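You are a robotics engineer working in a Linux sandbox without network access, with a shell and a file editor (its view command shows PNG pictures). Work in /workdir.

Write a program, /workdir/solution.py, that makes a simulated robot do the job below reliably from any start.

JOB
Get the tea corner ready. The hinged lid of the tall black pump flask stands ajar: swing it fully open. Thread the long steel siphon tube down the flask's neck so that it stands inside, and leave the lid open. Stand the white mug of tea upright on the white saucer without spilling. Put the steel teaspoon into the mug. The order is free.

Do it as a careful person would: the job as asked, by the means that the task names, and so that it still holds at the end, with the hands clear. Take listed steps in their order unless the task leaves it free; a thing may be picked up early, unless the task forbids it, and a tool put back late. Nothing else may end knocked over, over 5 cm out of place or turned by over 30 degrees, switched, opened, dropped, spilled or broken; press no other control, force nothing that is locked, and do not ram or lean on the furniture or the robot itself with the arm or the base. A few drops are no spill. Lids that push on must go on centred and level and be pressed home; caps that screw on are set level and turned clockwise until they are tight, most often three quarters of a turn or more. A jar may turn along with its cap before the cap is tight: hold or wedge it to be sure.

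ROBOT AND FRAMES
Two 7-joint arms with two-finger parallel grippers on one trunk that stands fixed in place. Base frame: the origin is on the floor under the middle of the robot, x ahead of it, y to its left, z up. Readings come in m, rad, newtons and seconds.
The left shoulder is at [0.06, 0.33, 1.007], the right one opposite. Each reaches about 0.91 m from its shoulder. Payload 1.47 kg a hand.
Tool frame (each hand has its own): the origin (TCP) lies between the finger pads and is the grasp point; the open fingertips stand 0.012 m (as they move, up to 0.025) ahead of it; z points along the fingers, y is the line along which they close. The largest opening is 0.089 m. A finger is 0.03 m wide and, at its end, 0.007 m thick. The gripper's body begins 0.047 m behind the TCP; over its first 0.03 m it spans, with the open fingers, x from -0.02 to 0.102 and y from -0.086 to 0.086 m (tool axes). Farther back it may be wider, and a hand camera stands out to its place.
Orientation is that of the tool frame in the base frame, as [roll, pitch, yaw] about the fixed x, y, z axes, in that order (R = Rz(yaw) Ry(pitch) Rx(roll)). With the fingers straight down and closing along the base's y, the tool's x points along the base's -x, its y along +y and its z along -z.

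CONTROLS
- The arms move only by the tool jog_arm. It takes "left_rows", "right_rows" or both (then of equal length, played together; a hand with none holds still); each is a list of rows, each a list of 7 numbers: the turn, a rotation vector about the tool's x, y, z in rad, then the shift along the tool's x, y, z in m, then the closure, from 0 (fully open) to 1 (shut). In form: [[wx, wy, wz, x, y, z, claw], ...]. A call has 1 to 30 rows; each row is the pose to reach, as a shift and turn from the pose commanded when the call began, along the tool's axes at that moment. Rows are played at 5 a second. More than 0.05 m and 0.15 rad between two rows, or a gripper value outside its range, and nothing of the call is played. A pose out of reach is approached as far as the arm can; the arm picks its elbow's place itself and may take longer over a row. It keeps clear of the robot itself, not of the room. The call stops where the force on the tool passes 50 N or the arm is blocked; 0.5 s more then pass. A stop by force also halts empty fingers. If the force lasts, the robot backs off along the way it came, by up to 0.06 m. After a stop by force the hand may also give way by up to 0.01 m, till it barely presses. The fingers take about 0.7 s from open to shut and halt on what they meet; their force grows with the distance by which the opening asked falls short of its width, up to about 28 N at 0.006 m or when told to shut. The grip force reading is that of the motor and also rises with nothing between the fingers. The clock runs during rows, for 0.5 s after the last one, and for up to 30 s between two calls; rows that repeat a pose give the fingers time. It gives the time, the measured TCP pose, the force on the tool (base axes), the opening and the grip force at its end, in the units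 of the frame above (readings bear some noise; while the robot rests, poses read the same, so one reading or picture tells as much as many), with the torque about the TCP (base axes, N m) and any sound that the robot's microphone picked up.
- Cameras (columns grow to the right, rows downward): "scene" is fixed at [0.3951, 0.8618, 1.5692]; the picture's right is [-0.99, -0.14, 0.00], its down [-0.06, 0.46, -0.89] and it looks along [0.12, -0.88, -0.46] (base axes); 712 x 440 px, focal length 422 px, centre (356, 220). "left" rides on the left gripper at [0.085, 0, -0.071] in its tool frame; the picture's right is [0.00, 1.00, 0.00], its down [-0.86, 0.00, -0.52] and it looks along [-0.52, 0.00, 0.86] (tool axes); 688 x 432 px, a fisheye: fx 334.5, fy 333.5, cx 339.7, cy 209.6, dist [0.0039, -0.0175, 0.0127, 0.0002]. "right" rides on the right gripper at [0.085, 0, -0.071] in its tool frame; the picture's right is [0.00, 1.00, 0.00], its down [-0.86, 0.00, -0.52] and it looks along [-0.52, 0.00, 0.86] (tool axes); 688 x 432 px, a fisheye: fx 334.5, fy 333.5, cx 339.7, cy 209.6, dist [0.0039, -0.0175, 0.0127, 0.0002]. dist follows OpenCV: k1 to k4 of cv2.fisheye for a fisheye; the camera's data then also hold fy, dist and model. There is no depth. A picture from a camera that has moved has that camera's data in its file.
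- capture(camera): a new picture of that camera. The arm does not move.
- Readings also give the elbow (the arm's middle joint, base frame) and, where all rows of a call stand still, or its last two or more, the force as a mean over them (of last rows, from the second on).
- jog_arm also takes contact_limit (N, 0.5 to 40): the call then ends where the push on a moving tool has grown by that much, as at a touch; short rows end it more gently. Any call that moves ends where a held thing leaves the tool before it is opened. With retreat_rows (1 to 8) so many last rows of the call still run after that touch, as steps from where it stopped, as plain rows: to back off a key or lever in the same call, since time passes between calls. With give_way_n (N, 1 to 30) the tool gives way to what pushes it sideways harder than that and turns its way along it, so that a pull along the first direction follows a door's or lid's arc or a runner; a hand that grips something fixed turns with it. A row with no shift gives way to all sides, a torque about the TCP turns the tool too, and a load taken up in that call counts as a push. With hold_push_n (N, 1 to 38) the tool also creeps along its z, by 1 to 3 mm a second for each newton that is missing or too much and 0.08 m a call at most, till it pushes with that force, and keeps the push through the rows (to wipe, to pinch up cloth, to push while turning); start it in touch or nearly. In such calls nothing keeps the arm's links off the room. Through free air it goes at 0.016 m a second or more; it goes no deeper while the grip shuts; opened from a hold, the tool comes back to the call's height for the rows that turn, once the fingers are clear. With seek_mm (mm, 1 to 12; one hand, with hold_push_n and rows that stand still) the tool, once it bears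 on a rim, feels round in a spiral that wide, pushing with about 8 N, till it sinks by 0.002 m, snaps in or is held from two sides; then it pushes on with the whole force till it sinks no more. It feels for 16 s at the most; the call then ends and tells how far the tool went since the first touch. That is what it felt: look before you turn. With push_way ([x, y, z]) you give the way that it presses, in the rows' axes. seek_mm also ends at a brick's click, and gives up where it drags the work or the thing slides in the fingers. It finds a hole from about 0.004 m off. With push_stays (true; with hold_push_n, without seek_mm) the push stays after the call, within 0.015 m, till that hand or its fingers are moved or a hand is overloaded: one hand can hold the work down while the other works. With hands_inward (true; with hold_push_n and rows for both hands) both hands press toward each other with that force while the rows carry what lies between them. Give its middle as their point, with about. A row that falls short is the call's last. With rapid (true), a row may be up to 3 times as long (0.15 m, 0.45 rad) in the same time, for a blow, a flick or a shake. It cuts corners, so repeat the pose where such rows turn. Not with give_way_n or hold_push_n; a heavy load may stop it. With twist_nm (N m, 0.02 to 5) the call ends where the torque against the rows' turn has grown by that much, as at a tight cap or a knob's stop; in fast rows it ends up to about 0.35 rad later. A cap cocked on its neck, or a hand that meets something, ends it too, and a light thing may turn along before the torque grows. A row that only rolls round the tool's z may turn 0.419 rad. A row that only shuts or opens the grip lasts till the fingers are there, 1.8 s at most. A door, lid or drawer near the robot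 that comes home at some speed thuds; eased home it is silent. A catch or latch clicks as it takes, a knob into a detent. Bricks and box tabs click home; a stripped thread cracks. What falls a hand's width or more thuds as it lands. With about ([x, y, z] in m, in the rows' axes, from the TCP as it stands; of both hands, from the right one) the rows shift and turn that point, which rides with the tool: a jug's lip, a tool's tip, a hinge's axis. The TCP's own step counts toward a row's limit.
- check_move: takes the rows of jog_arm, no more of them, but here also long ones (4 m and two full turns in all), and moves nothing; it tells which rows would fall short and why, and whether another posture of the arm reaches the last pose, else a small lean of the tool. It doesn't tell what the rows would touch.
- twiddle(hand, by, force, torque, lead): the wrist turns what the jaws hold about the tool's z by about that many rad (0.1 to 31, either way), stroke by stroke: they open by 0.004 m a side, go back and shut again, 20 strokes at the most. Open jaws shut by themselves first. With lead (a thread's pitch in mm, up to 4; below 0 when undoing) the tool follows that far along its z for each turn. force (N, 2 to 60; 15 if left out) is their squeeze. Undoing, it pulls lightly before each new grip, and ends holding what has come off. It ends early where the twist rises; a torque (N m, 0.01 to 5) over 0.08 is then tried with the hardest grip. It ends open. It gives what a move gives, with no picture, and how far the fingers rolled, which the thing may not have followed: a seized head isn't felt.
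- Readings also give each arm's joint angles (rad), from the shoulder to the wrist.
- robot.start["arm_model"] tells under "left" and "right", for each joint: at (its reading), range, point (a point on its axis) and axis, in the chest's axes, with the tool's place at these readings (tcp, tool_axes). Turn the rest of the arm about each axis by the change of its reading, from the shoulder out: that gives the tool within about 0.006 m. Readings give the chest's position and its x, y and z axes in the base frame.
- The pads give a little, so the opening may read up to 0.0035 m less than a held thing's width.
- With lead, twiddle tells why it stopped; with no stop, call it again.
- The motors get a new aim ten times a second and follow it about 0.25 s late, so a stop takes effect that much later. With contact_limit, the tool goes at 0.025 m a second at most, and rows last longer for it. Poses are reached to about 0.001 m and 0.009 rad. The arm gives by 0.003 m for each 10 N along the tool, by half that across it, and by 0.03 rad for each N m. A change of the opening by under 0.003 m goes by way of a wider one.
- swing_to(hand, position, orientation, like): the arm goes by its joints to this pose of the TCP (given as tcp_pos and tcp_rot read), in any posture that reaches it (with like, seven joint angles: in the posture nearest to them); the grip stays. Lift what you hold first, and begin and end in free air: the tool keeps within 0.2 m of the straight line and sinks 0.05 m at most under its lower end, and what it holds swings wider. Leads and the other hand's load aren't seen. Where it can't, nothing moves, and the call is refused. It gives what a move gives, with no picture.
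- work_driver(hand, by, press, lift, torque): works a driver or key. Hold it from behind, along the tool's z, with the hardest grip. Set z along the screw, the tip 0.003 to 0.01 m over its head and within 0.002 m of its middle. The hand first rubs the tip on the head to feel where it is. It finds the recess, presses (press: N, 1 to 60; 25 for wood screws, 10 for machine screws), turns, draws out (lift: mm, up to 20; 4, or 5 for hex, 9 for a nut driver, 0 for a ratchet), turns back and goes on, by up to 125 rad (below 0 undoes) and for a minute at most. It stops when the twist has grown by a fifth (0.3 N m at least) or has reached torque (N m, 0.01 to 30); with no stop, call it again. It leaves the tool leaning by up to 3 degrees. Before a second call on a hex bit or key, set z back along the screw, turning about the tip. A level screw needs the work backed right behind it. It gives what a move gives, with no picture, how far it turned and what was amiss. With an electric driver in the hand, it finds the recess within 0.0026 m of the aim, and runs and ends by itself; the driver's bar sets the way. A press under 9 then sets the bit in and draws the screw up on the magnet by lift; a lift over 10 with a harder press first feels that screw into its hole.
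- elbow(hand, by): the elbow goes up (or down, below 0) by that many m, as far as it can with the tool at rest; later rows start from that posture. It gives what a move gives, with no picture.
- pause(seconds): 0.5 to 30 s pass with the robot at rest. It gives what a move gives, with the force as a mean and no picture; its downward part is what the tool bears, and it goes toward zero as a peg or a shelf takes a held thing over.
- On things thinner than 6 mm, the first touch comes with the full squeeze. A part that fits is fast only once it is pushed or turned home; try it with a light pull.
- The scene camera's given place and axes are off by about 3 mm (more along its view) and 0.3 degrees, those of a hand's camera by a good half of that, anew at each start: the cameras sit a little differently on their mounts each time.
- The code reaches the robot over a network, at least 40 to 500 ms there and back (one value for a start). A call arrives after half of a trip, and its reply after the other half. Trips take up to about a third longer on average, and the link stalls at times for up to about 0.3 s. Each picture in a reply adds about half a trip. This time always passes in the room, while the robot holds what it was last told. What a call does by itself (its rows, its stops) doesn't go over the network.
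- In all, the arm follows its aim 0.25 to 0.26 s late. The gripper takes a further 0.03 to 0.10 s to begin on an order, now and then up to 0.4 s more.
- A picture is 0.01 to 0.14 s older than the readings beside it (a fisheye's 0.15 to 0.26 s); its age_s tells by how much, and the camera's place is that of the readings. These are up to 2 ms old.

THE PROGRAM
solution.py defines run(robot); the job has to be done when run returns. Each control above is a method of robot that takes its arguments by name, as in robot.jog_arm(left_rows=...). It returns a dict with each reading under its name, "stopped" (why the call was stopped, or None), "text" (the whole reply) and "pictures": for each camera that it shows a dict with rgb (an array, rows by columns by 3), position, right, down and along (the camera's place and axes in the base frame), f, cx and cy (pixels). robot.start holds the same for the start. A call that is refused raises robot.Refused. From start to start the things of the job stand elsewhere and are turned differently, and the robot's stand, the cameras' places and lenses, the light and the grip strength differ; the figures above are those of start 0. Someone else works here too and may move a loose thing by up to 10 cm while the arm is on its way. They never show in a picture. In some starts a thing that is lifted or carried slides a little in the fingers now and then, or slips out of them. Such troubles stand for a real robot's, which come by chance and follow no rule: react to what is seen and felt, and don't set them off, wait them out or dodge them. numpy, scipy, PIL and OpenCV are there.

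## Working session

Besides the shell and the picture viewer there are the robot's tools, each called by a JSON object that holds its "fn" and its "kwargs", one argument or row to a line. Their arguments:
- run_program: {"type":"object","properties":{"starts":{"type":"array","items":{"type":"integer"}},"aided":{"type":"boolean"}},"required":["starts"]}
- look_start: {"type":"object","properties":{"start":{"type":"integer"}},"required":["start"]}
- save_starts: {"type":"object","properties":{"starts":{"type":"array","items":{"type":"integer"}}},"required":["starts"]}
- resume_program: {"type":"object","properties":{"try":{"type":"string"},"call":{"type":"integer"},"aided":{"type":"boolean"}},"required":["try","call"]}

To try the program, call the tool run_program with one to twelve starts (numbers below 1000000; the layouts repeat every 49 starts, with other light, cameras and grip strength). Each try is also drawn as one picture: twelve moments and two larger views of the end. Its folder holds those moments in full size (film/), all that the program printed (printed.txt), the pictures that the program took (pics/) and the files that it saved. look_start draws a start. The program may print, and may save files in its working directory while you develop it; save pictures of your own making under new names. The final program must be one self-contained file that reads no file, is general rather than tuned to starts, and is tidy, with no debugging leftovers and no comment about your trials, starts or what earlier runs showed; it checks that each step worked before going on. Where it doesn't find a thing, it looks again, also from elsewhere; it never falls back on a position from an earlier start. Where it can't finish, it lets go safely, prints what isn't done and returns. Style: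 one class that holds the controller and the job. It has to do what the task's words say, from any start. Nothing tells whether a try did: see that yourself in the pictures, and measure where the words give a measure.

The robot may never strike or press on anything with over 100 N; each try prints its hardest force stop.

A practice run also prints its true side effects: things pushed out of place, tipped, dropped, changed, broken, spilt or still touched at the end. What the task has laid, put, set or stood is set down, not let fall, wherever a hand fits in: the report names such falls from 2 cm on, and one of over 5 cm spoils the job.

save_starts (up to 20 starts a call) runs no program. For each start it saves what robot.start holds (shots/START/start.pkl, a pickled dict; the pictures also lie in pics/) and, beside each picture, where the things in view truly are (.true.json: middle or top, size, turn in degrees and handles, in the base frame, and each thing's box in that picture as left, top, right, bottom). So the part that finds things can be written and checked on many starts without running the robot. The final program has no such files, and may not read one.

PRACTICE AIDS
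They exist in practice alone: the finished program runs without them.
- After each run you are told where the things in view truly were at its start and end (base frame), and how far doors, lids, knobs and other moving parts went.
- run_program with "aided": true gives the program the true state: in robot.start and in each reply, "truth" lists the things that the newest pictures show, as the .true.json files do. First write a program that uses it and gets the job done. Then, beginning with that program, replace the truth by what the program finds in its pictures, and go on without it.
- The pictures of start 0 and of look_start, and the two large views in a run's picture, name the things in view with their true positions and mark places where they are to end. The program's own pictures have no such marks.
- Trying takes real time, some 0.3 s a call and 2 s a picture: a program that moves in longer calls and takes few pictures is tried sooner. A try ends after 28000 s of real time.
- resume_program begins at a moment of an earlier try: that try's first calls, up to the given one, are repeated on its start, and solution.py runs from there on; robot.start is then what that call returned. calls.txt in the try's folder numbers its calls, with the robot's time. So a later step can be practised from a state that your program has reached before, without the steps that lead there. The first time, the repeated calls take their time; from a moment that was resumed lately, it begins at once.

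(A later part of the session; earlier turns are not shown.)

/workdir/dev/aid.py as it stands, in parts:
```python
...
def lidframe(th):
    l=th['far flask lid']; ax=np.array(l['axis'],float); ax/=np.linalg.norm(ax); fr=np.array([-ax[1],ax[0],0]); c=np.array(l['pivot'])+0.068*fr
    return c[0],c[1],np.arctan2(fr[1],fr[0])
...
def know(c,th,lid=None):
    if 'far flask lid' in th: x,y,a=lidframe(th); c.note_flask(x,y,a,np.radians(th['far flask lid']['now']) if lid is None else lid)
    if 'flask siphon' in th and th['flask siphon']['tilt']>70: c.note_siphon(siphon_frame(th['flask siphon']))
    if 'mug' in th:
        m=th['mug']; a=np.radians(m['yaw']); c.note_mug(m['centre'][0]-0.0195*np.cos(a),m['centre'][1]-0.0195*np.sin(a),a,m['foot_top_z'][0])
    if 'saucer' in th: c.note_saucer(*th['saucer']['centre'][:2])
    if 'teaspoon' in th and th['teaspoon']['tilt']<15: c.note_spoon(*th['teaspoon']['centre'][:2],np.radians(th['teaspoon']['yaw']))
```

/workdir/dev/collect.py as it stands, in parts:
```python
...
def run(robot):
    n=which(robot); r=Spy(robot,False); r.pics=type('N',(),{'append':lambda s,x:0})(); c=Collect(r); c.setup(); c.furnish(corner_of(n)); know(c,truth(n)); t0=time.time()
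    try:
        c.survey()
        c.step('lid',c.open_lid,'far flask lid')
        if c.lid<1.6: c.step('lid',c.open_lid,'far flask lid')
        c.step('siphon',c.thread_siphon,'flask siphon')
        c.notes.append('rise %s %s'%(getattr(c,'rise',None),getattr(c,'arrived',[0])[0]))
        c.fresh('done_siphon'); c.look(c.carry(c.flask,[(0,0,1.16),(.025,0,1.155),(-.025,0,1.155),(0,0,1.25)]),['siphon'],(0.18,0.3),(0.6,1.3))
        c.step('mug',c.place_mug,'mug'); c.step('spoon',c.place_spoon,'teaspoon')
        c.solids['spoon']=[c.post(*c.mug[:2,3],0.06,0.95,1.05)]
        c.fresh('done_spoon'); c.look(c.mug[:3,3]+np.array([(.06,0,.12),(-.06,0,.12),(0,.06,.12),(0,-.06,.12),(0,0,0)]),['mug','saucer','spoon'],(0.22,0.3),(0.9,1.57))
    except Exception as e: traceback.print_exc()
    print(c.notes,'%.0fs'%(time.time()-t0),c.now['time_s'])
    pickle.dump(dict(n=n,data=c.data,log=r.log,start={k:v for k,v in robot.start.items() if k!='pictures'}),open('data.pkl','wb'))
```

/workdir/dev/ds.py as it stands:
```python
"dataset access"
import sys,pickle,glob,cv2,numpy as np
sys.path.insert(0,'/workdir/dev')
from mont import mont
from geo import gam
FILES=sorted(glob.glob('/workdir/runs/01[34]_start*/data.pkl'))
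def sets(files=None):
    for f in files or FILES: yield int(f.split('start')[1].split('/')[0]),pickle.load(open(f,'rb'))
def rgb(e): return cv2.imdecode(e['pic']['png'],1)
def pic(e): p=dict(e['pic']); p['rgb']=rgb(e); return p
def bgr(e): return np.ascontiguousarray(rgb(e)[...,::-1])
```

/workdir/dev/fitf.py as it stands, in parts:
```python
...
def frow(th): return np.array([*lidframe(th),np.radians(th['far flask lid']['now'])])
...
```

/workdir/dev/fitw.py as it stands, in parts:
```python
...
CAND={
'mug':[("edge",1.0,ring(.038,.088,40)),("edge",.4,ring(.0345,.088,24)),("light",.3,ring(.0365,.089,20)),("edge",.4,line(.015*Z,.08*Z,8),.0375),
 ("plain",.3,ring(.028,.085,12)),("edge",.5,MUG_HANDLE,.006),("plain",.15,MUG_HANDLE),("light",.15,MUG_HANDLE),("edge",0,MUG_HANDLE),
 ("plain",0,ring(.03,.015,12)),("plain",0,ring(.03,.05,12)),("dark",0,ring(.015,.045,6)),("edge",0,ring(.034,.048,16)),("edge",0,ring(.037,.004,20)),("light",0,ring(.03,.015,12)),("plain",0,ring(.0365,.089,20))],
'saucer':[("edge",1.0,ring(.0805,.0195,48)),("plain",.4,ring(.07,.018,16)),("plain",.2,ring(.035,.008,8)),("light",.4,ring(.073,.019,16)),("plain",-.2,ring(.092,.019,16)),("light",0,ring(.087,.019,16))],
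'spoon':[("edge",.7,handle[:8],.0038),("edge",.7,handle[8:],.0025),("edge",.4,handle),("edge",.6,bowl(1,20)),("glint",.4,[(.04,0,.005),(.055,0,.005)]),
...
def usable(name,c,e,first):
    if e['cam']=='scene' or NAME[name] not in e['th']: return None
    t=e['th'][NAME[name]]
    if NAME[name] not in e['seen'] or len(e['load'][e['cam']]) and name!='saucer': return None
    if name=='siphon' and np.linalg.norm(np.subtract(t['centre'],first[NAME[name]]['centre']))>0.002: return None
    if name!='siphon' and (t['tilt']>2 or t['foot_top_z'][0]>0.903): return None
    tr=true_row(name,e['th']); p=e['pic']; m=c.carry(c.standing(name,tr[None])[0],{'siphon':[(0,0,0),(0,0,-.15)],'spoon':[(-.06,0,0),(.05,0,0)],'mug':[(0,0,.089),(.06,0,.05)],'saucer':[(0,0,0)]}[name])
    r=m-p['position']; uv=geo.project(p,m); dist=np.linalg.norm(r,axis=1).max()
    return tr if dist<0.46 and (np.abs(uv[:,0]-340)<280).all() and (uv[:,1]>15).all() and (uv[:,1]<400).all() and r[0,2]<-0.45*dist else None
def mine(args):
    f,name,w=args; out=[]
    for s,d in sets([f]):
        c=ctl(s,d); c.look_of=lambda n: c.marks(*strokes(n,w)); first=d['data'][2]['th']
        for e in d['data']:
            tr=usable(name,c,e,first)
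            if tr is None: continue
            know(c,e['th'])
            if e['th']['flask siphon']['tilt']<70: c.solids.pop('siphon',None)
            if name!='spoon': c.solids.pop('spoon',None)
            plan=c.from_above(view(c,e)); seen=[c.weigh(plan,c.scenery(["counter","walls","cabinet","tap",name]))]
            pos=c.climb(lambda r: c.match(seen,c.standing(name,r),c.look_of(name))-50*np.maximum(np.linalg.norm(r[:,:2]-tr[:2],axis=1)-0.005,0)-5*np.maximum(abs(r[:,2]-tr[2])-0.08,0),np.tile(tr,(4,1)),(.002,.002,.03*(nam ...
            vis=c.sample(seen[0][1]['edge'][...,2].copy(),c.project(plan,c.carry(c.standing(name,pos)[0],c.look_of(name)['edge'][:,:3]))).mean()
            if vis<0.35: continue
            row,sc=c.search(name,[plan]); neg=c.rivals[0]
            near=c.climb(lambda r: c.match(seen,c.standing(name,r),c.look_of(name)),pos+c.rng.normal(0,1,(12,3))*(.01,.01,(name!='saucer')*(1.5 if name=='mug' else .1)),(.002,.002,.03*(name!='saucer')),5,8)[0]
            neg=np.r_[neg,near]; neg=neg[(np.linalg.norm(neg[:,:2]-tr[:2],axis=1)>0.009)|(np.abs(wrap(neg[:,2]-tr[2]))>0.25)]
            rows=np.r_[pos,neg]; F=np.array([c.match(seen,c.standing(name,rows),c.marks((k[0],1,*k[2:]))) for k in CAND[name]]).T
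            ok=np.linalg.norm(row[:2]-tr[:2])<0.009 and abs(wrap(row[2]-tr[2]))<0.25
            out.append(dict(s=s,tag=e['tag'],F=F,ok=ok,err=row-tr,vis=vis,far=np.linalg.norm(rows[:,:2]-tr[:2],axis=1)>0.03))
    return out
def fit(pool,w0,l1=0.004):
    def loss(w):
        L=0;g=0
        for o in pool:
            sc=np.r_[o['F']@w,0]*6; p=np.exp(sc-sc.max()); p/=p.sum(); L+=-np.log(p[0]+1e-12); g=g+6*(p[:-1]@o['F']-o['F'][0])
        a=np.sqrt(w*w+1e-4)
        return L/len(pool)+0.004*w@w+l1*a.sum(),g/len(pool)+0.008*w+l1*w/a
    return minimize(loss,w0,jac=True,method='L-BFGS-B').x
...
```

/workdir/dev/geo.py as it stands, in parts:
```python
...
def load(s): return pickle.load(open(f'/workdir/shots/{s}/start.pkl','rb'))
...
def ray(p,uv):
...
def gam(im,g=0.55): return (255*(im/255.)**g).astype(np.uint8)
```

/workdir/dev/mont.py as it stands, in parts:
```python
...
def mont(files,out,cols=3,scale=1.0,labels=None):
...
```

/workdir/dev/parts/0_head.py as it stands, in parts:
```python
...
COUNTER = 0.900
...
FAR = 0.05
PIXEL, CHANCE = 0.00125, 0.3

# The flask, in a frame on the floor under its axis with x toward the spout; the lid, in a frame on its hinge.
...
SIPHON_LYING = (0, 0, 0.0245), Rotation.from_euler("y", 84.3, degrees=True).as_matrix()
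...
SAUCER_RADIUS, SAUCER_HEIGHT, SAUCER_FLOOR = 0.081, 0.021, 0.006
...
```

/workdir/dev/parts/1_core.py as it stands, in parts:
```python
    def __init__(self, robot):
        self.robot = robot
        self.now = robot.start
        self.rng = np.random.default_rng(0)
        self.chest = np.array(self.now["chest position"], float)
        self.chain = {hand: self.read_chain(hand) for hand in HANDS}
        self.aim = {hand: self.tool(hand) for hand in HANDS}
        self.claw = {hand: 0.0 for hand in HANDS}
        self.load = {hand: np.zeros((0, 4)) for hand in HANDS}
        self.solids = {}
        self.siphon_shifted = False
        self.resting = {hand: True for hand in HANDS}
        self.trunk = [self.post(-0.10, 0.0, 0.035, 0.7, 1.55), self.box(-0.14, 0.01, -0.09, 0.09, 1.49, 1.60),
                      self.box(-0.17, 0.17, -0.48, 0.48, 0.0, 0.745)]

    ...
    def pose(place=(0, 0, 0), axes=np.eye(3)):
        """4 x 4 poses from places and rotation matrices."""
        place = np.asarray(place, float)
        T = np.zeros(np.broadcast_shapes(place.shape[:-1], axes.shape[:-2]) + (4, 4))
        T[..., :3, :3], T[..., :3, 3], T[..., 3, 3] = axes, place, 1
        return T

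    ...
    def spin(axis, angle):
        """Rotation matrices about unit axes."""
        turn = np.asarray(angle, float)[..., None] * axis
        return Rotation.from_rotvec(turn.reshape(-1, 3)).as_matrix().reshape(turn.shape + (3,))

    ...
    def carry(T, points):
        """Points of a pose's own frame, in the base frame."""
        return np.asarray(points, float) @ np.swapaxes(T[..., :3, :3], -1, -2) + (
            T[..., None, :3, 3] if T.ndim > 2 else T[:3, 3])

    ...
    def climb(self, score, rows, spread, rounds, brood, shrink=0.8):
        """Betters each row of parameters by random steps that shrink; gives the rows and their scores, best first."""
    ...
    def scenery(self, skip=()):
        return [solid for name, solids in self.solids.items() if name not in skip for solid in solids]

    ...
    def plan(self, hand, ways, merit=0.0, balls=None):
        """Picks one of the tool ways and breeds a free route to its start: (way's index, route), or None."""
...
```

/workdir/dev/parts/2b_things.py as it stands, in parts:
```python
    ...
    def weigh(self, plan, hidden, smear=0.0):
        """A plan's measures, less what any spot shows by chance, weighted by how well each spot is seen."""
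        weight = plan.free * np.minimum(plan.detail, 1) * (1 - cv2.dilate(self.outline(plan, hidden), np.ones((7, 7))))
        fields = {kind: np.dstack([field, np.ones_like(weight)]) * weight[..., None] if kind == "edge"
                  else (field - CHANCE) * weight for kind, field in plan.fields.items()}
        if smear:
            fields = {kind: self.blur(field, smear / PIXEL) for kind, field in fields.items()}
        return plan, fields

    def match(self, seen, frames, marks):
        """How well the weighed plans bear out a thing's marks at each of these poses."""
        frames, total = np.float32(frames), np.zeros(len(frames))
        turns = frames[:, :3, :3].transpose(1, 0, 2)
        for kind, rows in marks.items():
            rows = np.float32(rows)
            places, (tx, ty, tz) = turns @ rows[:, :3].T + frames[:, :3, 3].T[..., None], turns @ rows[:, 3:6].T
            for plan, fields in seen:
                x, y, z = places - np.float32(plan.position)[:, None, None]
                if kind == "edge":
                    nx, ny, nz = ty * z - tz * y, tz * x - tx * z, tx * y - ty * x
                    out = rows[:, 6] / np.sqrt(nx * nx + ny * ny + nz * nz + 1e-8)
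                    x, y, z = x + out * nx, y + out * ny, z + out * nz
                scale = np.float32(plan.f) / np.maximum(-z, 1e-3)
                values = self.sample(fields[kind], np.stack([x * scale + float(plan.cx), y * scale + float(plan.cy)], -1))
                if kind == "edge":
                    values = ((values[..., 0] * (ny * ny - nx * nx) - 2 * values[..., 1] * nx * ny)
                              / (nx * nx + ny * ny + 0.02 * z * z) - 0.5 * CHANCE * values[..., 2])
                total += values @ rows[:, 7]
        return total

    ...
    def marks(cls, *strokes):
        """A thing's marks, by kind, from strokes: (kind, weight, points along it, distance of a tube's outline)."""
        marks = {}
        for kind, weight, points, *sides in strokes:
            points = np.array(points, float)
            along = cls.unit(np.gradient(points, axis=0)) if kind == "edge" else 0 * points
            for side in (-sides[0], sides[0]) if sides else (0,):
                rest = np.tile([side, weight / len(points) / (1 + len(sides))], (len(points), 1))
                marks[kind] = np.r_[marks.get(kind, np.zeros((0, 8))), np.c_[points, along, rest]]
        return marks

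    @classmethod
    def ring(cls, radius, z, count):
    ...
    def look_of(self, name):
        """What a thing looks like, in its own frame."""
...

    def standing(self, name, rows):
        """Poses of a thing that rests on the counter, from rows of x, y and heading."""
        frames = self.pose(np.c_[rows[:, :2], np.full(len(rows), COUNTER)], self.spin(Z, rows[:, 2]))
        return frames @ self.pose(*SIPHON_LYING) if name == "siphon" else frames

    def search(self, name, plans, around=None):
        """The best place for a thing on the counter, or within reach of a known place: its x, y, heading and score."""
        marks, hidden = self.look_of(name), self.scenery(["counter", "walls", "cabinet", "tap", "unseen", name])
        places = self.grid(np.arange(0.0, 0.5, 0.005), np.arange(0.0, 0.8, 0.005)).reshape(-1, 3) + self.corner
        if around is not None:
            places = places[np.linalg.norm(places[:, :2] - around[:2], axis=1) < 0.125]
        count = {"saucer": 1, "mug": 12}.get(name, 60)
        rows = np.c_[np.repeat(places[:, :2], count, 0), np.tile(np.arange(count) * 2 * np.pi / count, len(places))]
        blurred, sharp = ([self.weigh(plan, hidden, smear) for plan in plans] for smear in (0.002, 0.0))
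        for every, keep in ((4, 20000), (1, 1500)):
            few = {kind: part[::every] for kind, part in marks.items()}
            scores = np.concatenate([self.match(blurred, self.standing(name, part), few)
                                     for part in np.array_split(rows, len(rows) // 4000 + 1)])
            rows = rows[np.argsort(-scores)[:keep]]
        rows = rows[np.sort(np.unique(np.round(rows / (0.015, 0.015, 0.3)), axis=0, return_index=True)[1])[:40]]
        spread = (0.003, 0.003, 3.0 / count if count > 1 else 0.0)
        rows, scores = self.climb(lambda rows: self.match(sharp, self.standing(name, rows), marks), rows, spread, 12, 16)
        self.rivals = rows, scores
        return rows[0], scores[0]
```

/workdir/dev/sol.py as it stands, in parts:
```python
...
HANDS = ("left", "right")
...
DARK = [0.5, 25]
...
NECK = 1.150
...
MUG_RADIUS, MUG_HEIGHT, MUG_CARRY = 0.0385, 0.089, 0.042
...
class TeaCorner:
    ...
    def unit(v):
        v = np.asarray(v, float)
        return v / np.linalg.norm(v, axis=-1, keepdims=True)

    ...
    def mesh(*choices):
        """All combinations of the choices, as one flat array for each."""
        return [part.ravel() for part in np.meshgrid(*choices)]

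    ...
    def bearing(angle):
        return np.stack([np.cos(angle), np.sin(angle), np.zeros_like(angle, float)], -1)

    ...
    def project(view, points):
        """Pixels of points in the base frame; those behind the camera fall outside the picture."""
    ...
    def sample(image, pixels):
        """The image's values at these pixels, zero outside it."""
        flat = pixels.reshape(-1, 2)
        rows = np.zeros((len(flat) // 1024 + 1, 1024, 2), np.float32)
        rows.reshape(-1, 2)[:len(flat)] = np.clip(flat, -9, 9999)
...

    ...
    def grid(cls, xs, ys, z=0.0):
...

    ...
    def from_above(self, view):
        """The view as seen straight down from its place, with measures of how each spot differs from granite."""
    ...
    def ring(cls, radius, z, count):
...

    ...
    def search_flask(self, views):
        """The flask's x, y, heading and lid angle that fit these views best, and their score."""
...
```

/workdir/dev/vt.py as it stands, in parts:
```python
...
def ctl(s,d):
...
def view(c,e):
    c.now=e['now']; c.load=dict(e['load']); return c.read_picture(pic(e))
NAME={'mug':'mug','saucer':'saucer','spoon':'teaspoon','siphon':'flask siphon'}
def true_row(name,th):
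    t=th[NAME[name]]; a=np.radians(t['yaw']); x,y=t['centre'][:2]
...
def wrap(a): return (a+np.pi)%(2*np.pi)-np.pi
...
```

View /workdir/view/m.png

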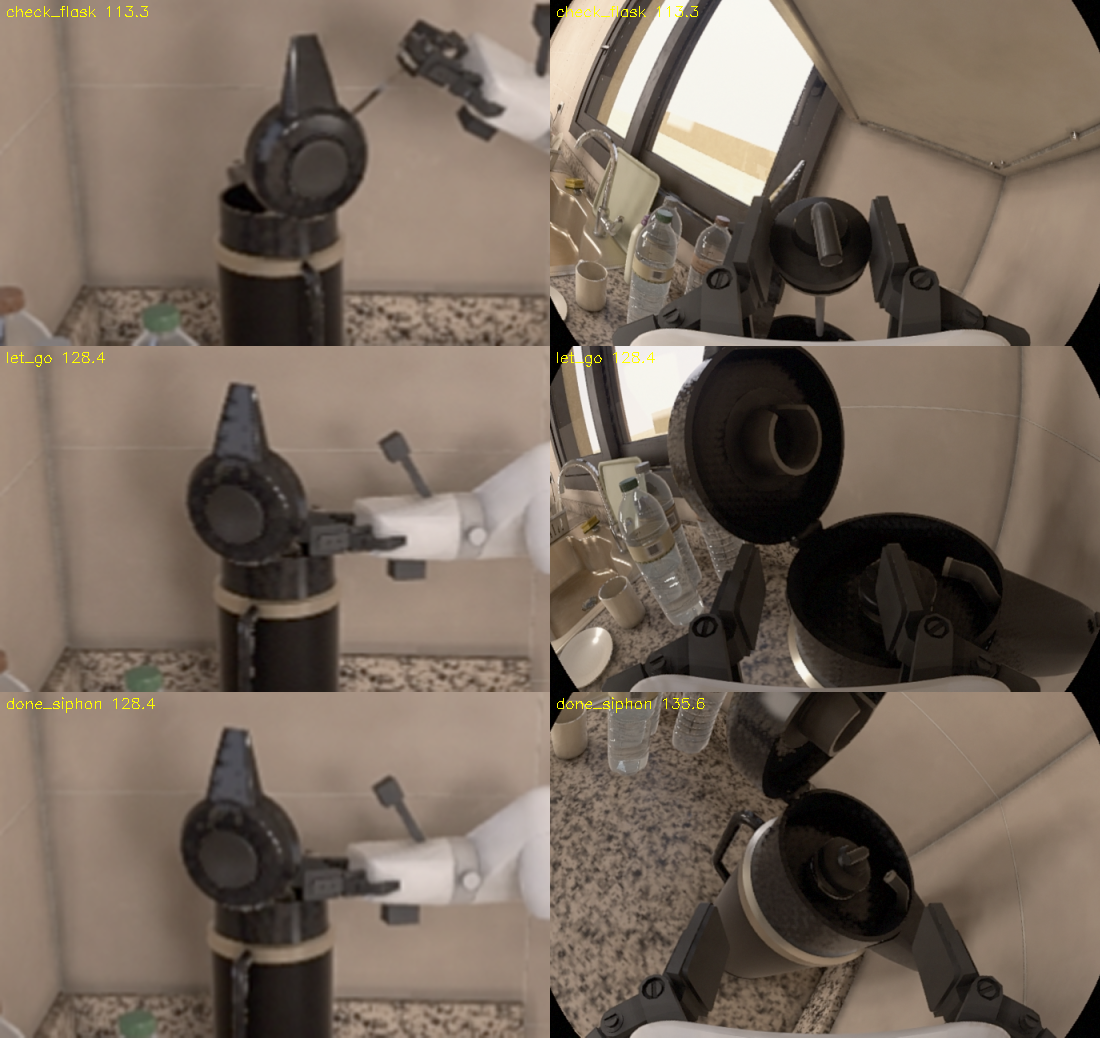

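```bash
cd /workdir && cat > /tmp/v13.py <<'EOF'
from vt import *
A=[];B=[];L=[]
for s,d in sets():
    for e in d['data']:
        if e['cam']=='scene': continue
        if e['tag']=='done_siphon' and len(A)<12:
            x,y,a=lidframe(e['th']); u,v=geo.project(e['pic'],[x,y,1.16]); A.append(cv2.resize(cv2.getRectSubPix(gam(bgr(e),0.6),(180,180),(float(u),float(v))),(260,260),interpolation=cv2.INTER_CUBIC)); L.append(s)
        if e['tag']=='done_spoon' and len(B)<12:
            t=e['th']['teaspoon']; m=true_row('mug',e['th']); u,v=geo.project(e['pic'],[*m[:2],.97]); B.append(cv2.resize(cv2.getRectSubPix(gam(bgr(e),0.8),(260,260),(float(u),float(v))),(260,260)))
            print(s,np.round(np.subtract(t['centre'],[*m[:2],e['th']['mug']['foot_top_z'][0]]),3),t['yaw'],t['tilt'],t['foot_top_z'],np.round(np.subtract(t['handles'][0],t['centre']),3))
mont(A+B,'/workdir/view/m.png',6,1,L+['']*12)
EOF
dev/py /tmp/v13.py
```

```text
3 [ 0.051 -0.151  0.   ] -9.0 0 [0.9, 0.914] [-0.019  0.003  0.   ]
70 [-0.018 -0.022  0.074] 50.0 76 [0.911, 1.051] [-0.004 -0.004  0.018]
110 [0.011 0.018 0.069] -127.0 65 [0.91, 1.042] [0.005 0.007 0.017]
131 [0.009 0.02  0.075] -86.0 95 [0.903, 1.038] [0.    0.01  0.016]
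146 [-0.003  0.016  0.066] -112.0 95 [0.907, 1.04] [0.004 0.01  0.017]
161 [-0.005 -0.102  0.   ] -1.0 18 [0.896, 0.919] [-0.02   0.001  0.   ]
172 [0.009 0.019 0.069] -109.0 64 [0.91, 1.042] [0.002 0.008 0.017]
205 [ 0.093 -0.118  0.   ] -49.0 18 [0.896, 0.919] [-0.013  0.015  0.   ]
234 [0.003 0.017 0.067] -118.0 101 [0.907, 1.041] [0.004 0.009 0.016]
269 [-0.012 -0.012  0.067] 36.0 89 [0.907, 1.041] [-0.008 -0.007  0.017]
295 [-0.021  0.     0.069] -2.0 64 [0.91, 1.042] [-0.009  0.     0.017]
56 [ 0.006 -0.024  0.07 ] 105.0 67 [0.91, 1.044] [ 0.002 -0.007  0.018]
```

View /workdir/view/m.png

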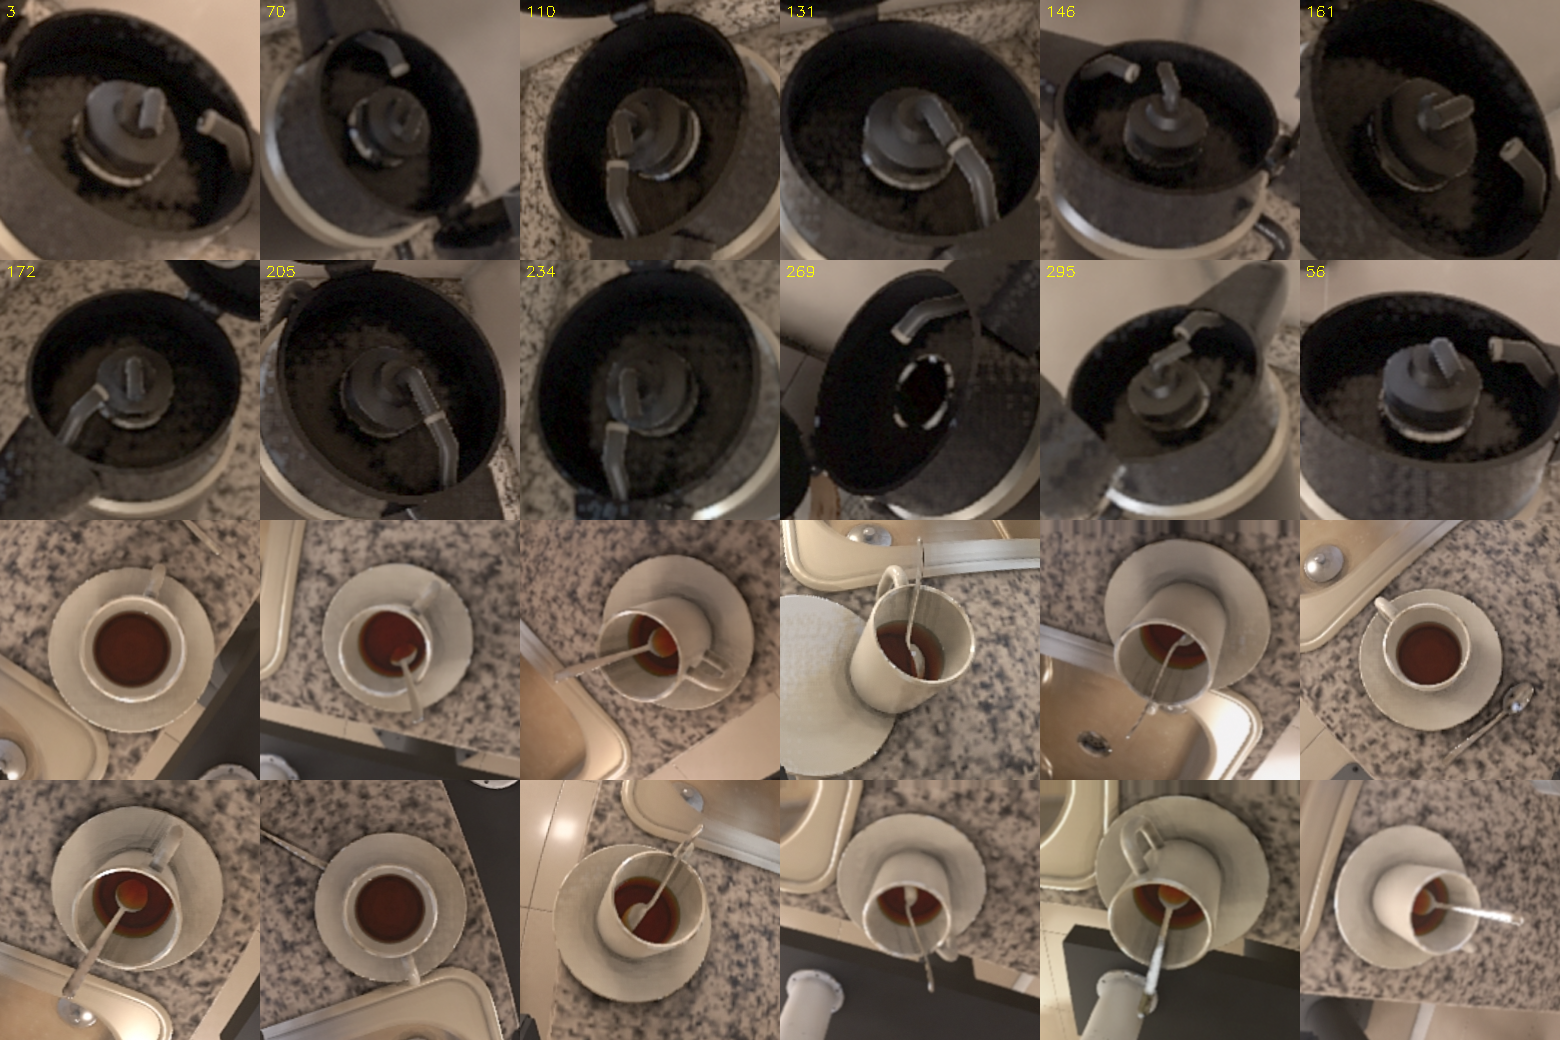

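```bash
cd /workdir
cat > /tmp/edit.py <<'EOF'
p='/workdir/dev/parts/2b_things.py'; s=open(p).read()
s=s.replace('''        """A plan's measures, less what any spot shows by chance, weighted by how well each spot is seen."""''','''        """A plan's measures, weighted by how well each spot is seen."""''')
s=s.replace('''        fields = {kind: np.dstack([field, np.ones_like(weight)]) * weight[..., None] if kind == "edge"
                  else (field - CHANCE) * weight for kind, field in plan.fields.items()}
''','''        fields = {kind: (field.T * weight.T).T.copy() for kind, field in plan.fields.items()} | {"seen": weight}
''')
s=s.replace('''                              / (nx * nx + ny * ny + 0.02 * z * z) - 0.5 * CHANCE * values[..., 2])''','''                              / (nx * nx + ny * ny + 0.02 * z * z))''')
s=s.replace('''np.c_[points, along, rest]]
        return marks
''','''np.c_[points, along, rest]]
        spots = marks["edge"][::4, :7]
        return marks | {"seen": np.c_[spots, np.full(len(spots), -CHANCE / len(spots))]}
''')
i=s.index("    def standing")
s=s[:i]+'''    def standing(self, name, rows):
        """Poses of a thing that rests on the counter, or of the mug on the saucer, from rows of x, y and heading."""
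        places = np.c_[rows[:, :2], np.full(len(rows), COUNTER)]
        if name == "mug" and "saucer" in self.places:
            places[np.linalg.norm(rows[:, :2] - self.places["saucer"][:2], axis=1) < 0.1, 2] += SAUCER_FLOOR
        frames = self.pose(places, self.spin(Z, rows[:, 2]))
        return frames @ self.pose(*SIPHON_LYING) if name == "siphon" else frames

    def search(self, name, plans, known=None):
        """The best place for a thing, as x, y and heading, and how like the thing it looks there (about 1 at best).

        With a known place, only its surroundings are searched and it has the benefit of the doubt.
        """
        marks, count = self.look_of(name), {"saucer": 1, "mug": 12}.get(name, 60)
        hidden = [solid for other in HIDERS[name] for solid in self.solids.get(other, [])]
        blurred, sharp = ([self.weigh(plan, hidden, smear) for plan in plans] for smear in (0.002, 0.0))

        def score(rows):
            favour = 0 if known is None else 0.15 * np.exp(-(((rows - known) / (0.01, 0.01, 0.15)) ** 2).sum(1))
            return self.match(sharp, self.standing(name, rows), marks) + favour

        places = self.grid(np.arange(0.0, 0.5, 0.005), np.arange(0.0, 0.8, 0.005)).reshape(-1, 3) + self.corner
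        if known is not None:
            places = places[np.linalg.norm(places[:, :2] - known[:2], axis=1) < 0.125]
        rows = np.c_[np.repeat(places[:, :2], count, 0), np.tile(np.arange(count) * 2 * np.pi / count, len(places))]
        for every, keep in ((3, 20000), (1, 1500)):
            few = {kind: part[::every] * np.r_[np.ones(7), len(part) / len(part[::every])] for kind, part in marks.items()}
            scores = np.concatenate([self.match(blurred, self.standing(name, part), few)
                                     for part in np.array_split(rows, len(rows) // 4000 + 1)])
            rows = rows[np.argsort(-scores)[:keep]]
        rows = rows[np.sort(np.unique(np.round(rows / (0.015, 0.015, 0.3)), axis=0, return_index=True)[1])[:40]]
        rows = rows if known is None else np.r_[rows, [known] * 4]
        rows, values = self.climb(score, rows, (0.003, 0.003, 3.0 / count if count > 1 else 0.0), 12, 16)
        self.rivals = rows, values
        frame = self.standing(name, rows[:1])
        chance = self.match(sharp, frame, {"seen": marks["seen"]})[0]
        return rows[0], (self.match(sharp, frame, marks)[0] - chance) / max(-chance / CHANCE, 0.7)
'''
open(p,'w').write(s)
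p='/workdir/dev/parts/0_head.py'; s=open(p).read()
s=s.replace("PIXEL, CHANCE = 0.00125, 0.3\n",'''PIXEL = 0.00125
# How like a thing a spot looks: by chance, enough for a closer look, and beyond doubt.
CHANCE, LIKELY, SURE = 0.25, 0.42, 0.62
# What may stand between a camera and each thing, or be taken for it.
HIDERS = {"mug": ("bottles", "flask", "lid"), "saucer": ("bottles", "flask", "lid", "mug"),
          "siphon": ("bottles", "flask", "lid", "mug"), "spoon": ("bottles", "flask", "lid", "mug", "siphon")}
''')
open(p,'w').write(s)
p='/workdir/dev/parts/1_core.py'; s=open(p).read()
s=s.replace("        self.solids = {}\n","        self.solids, self.places = {}, {}\n")
open(p,'w').write(s)
p='/workdir/dev/fitw.py'; s=open(p).read()
s=s.replace('''seen=[c.weigh(plan,c.scenery(["counter","walls","cabinet","tap",name]))]''','''seen=[c.weigh(plan,[x for o in HIDERS[name] for x in c.solids.get(o,[])])]''')
s=s.replace('''vis=c.sample(seen[0][1]['edge'][...,2].copy(),c.project(plan,c.carry(c.standing(name,pos)[0],c.look_of(name)['edge'][:,:3]))).mean()''','''cov=lambda r: -c.match(seen,c.standing(name,r),{'seen':c.look_of(name)['seen']})/CHANCE; vis=cov(pos)[0]''')
s=s.replace('''c.marks((k[0],1,*k[2:]))) for k in CAND[name]]).T''','''{k[0]:c.marks(CAND[name][0][:1]+(0,)+CAND[name][0][2:],(k[0],1,*k[2:]))[k[0]]}) for k in CAND[name]]).T''')
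s=s.replace("F=F,ok=ok","F=F,cov=cov(rows),ok=ok")
i=s.index("def fit(")
s=s[:i]+'''def fit(pool,w0,l1=0.01,K=14):
    sg=lambda x: 1/(1+np.exp(-x))
    def loss(w):
        L=0;g=0
        for o in pool:
            sc=(o['F']@w-CHANCE*o['cov'])*K; p=np.exp(sc-sc.max()); p/=p.sum(); L+=-np.log(p[0]+1e-12); g=g+K*(p@o['F']-o['F'][0])
            G=o['F']/np.maximum(o['cov'],0.7)[:,None]; z=K*(G[0]@w-0.7); L+=np.logaddexp(0,-z); g=g-K*sg(-z)*G[0]
            if o['far'].any():
                G=G[o['far']]; z=np.r_[K*(G@w-0.5),0]; p=np.exp(z-z.max()); L+=z.max()+np.log(p.sum()); g=g+K*(p[:-1]/p.sum())@G
        a=np.sqrt(w*w+1e-4)
        return L/len(pool)+0.03*w@w+l1*a.sum(),g/len(pool)+0.06*w+l1*w/a
    return minimize(loss,w0,jac=True,method='L-BFGS-B').x
def stats(name,new,w):
    like=lambda o: o['F']@w/np.maximum(o['cov'],0.7)
    pos=np.array([like(o)[0] for o in new]); mar=np.array([(lambda r:r[0]-r[1:].max(initial=-9))(o['F']@w-CHANCE*o['cov']) for o in new]); far=np.array([like(o)[o['far']].max(initial=-9) for o in new])
    print(name,len(new),'ok',sum(o['ok'] for o in new),'pos',np.percentile(pos,[0,10,50]).round(2),'far',np.percentile(far,[50,90,100]).round(2),'margin',np.percentile(mar,[0,10,50]).round(2),[(o['s'],o['tag'][:7]) for o in new if not o['ok']][:8])
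if __name__=='__main__':
    name=sys.argv[1]; f=f'/tmp/fit_{name}.pkl'; w=np.array([k[1] for k in CAND[name]],float)*0.5; pool=[]
    if os.path.exists(f) and len(pickle.load(open(f,'rb'))[1])==len(w): w=pickle.load(open(f,'rb'))[1]*float(os.environ.get('SCALE',1))
    for it in range(int(sys.argv[2])):
        with mp.Pool(2) as P: new=sum(P.map(mine,[(x,name,w) for x in FILES],1),[])
        if it==int(sys.argv[2])-1: stats(name,new,w)
        pool+=new; w=fit(pool,w)
    print(' w',np.round(w,2).tolist()); stats(name,new,w)
    E=np.array([o['err'] for o in new if o['ok']]); print(' err sd',E[:,:2].std(0)*1000,np.degrees(wrap(E[:,2])).std().round(1),'mean',E[:,:2].mean(0)*1000,np.degrees(wrap(E[:,2])).mean().round(1))
    pickle.dump((pool,w),open(f,'wb'))
'''
open(p,'w').write(s)
EOF
python3 /tmp/edit.py; python3 dev/build.py; time (SCALE=0.35 dev/py dev/fitw.py spoon 2; SCALE=0.35 dev/py dev/fitw.py mug 2;  dev/py dev/fitw.py siphon 2; dev/py dev/fitw.py saucer 1)
```

```text
spoon 38 ok 31 pos [0.27 0.54 0.79] far [0.54 0.67 0.83] margin [-0.38 -0.02  0.16] [(70, 'survey'), (110, 'let_go'), (205, 'check_m'), (234, 'let_go'), (269, 'check_m'), (269, 'let_go'), (56, 'let_go')]
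 w [0.25, 0.34, -0.38, 0.4, 0.06, -0.11, 0.16, -0.22, -0.12, 0.24, -0.06, 0.06, 0.23, -0.16, 0.01, -0.48, -0.08, 0.02]
spoon 38 ok 31 pos [0.35 0.53 0.83] far [0.38 0.52 0.65] margin [-0.12  0.04  0.17] [(70, 'survey'), (110, 'let_go'), (205, 'check_m'), (234, 'let_go'), (269, 'check_m'), (269, 'let_go'), (56, 'let_go')]
 err sd [2.779 2.569] 1.0 mean [0.117 0.407] -0.0
mug 19 ok 15 pos [0.67 0.9  1.34] far [0.73 0.89 0.97] margin [-0.21 -0.14  0.1 ] [(131, 'check_m'), (146, 'check_m'), (161, 'survey'), (269, 'check_m')]
 w [0.65, 0.09, 0.12, 0.0, 0.03, 0.49, 0.02, 0.04, 0.08, 0.05, -0.07, 0.13, -0.05, 0.18, 0.02, -0.25]
mug 19 ok 15 pos [0.56 0.74 1.05] far [0.33 0.44 0.47] margin [-0.17 -0.04  0.16] [(131, 'check_m'), (146, 'check_m'), (161, 'survey'), (269, 'check_m')]
 err sd [1.602 1.768] 1.7 mean [-0.846 -0.35 ] 0.1
siphon 15 ok 4 pos [0.93 1.   1.17] far [1.5  1.79 2.3 ] margin [-0.56 -0.36 -0.13] [(70, 'survey'), (110, 'survey'), (131, 'survey'), (161, 'survey'), (161, 'check_s'), (205, 'survey'), (234, 'survey'), (269, 'survey')]
 w [0.91, -0.01, -0.08, -0.11, 0.05, 0.05, 0.05, 0.16, 0.19, 0.26, -0.08, -0.1, 0.36, 0.02, 0.09, -0.1, -0.25, -0.03, -0.17]
siphon 15 ok 4 pos [0.91 0.92 0.97] far [0.25 0.31 0.33] margin [0.21 0.3  0.4 ] [(70, 'survey'), (110, 'survey'), (131, 'survey'), (161, 'survey'), (161, 'check_s'), (205, 'survey'), (234, 'survey'), (269, 'survey')]
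 err sd [2.562 2.045] 0.2 mean [-2.961 -0.381] -1.2
saucer 73 ok 72 pos [0.34 0.44 0.74] far [0.38 0.46 0.53] margin [-0.01  0.08  0.22] [(234, 'let_go')]
 w [1.43, 0.28, -0.38, 0.1, 0.05, -0.41]
saucer 73 ok 72 pos [0.66 0.87 1.27] far [0.11 0.31 0.59] margin [0.19 0.36 0.73] [(234, 'let_go')]
 err sd [1.983 1.923] 0.0 mean [0.639 0.382] 0.0
real	3m25.169s
user	6m15.827s
sys	0m11.655s
```

```bash
cd /workdir && cat > /tmp/v14.py <<'EOF'
from vt import *
from fitf import frow
import sol; sol.DARK[:]=(0.5,20)
A=[];B=[];W=[];Fz=[]
for s,d in sets():
    c=ctl(s,d)
    Fz+=[r[h+'_ft_force'][2] for n,kw,r in d['log'] for h in HANDS if h+'_rows' in kw and 0.07<r[h+'_opening']<0.08 and r[h+'_grip_force']>10 and 'contact_limit' not in kw and len(kw[h+'_rows'])>2]
    for e in d['data']:
        if e['cam']=='scene': continue
        if e['tag']=='done_siphon' or (e['tag']=='find_flask' and e['th']['far flask lid']['now']>90):
            v=view(c,e); tr=frow(e['th']); row,val=c.search_flask([v]); er=(row-tr); er[2]=wrap(er[2]); know(c,e['th'])
            top=np.array([*row[:2],NECK]); ray=c.unit(top-v.position)
            pts=top+np.concatenate([c.ring(r,0,48) for r in (.004,.01,.015,.019,.022)]); pts=pts[(pts-top)@ray>-0.002]
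            sh=c.sample(v.shade,c.project(v,pts)); seated=e['th']['flask siphon']['tilt']<30
            A.append((seated,s,round(-ray[2],2),round(float(np.ptp(np.percentile(sh,(10,97)))),2),round(float(np.percentile(sh,97)-np.median(v.shade[v.free>0])),2),(er*(1000,1000,57.3,57.3)).round().astype(int).tolist() if e['tag']=='done_siphon' else '',round(val/(v.f/np.linalg.norm(v.position-[*row[:2],1.1])),2)))
        if e['tag'] in('done_spoon','check_mug') and not len(e['load'][e['cam']]):
            v=view(c,e); know(c,e['th']); plan=c.from_above(v); seen=[c.weigh(plan,[])]
            stem=np.linspace(-.045*Z,.04*Z,24); marks=c.marks(("edge",0.5,stem),("edge",1,stem,.002)); marks.pop('seen')
            def fr(rows): return c.pose(c.mug[:3,3]+c.bearing(rows[:,0])*.032+MUG_HEIGHT*Z,c.spin(Z,rows[:,0]+np.clip(rows[:,2],-.5,.5))@c.spin(Y,np.clip(rows[:,1],.15,.65)))
            rows=np.array(c.mesh(np.arange(120)*np.pi/60,(.25,.35,.45,.55),(-.3,0,.3))).T; f=lambda r:c.match(seen,fr(r),marks)
            rows,val=c.climb(f,rows[np.argsort(-f(rows))[:20]],(.04,.06,.15),8,10)
            B.append((e['th']['teaspoon']['tilt']>40,round(val[0],2)))
for a in sorted(A): print(*a)
print('in',sorted(b[1] for b in B if b[0]),'out',sorted(b[1] for b in B if not b[0])); print('Fz',np.sort(Fz))
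EOF
dev/py /tmp/v14.py | sed 's/np.float64//g'
```

```text
False 3 0.64 1.75 0.34  2.11
False 56 0.48 0.78 0.19  2.19
False 67 0.26 0.59 -0.49  2.23
False 67 0.79 0.33 0.38 [3, 2, 0, 0] 1.62
False 70 0.6 0.05 -0.87  1.83
False 93 0.52 0.68 -0.96  2.02
False 110 0.6 0.95 0.37  2.2
False 131 0.67 1.34 0.36  1.69
False 146 0.47 0.58 -0.66  1.81
False 161 0.4 0.67 -0.05  2.01
False 172 0.55 0.88 0.31  2.28
False 205 0.59 1.66 0.21  1.71
False 234 0.52 0.97 0.28  2.33
False 269 0.18 0.95 -0.03  1.65
False 269 0.64 2.03 0.24 [2, -1, 1, -1] 1.98
False 295 0.14 0.55 -0.56  1.57
True 3 0.73 1.02 -0.9 [-1, 1, 1, -1] 1.63
True 56 0.67 0.78 -0.82 [0, 0, -1, 2] 1.68
True 70 0.74 0.54 -0.95 [2, -1, 0, 1] 2.11
True 93 0.65 0.69 -0.88 [0, 0, -1, -1] 2.13
True 110 0.79 0.56 -1.02 [-1, 2, -1, -2] 1.53
True 131 0.82 0.95 -0.5 [-4, 0, 0, -3] 1.39
True 146 0.72 0.82 -0.43 [3, 1, 0, 1] 1.99
True 161 0.72 0.69 -0.99 [-2, 0, 0, -2] 1.48
True 172 0.88 1.03 -0.36 [-1, -4, -1, -3] 1.54
True 205 0.86 0.74 -0.9 [1, 1, 2, -6] 1.32
True 234 0.88 0.72 -0.77 [0, -1, -1, -2] 1.32
True 295 0.73 0.97 -0.47 [1, 2, 1, -1] 1.7
in [(0.47), (0.55), (0.55), (0.64), (0.69), (0.74), (0.81), (0.83), (0.85), (0.89)] out [(-0.09), (0.01), (0.05), (0.06), (0.11), (0.23), (0.33), (0.34), (0.35), (0.38), (0.39), (0.46), (0.48), (0.51), (0.56), (0.56), (0.7), (0.87)]
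Fz [-5.3 -4.4 -4.2 -4.2 -4.2 -4.1 -4.1 -4.1 -4.  -4.  -4.  -4.  -3.9 -3.8 -3.8 -3.8 -3.8 -3.7 -3.7 -3.7 -3.6 -3.6 -3.4 -3.3 -2.7  2.4]
```

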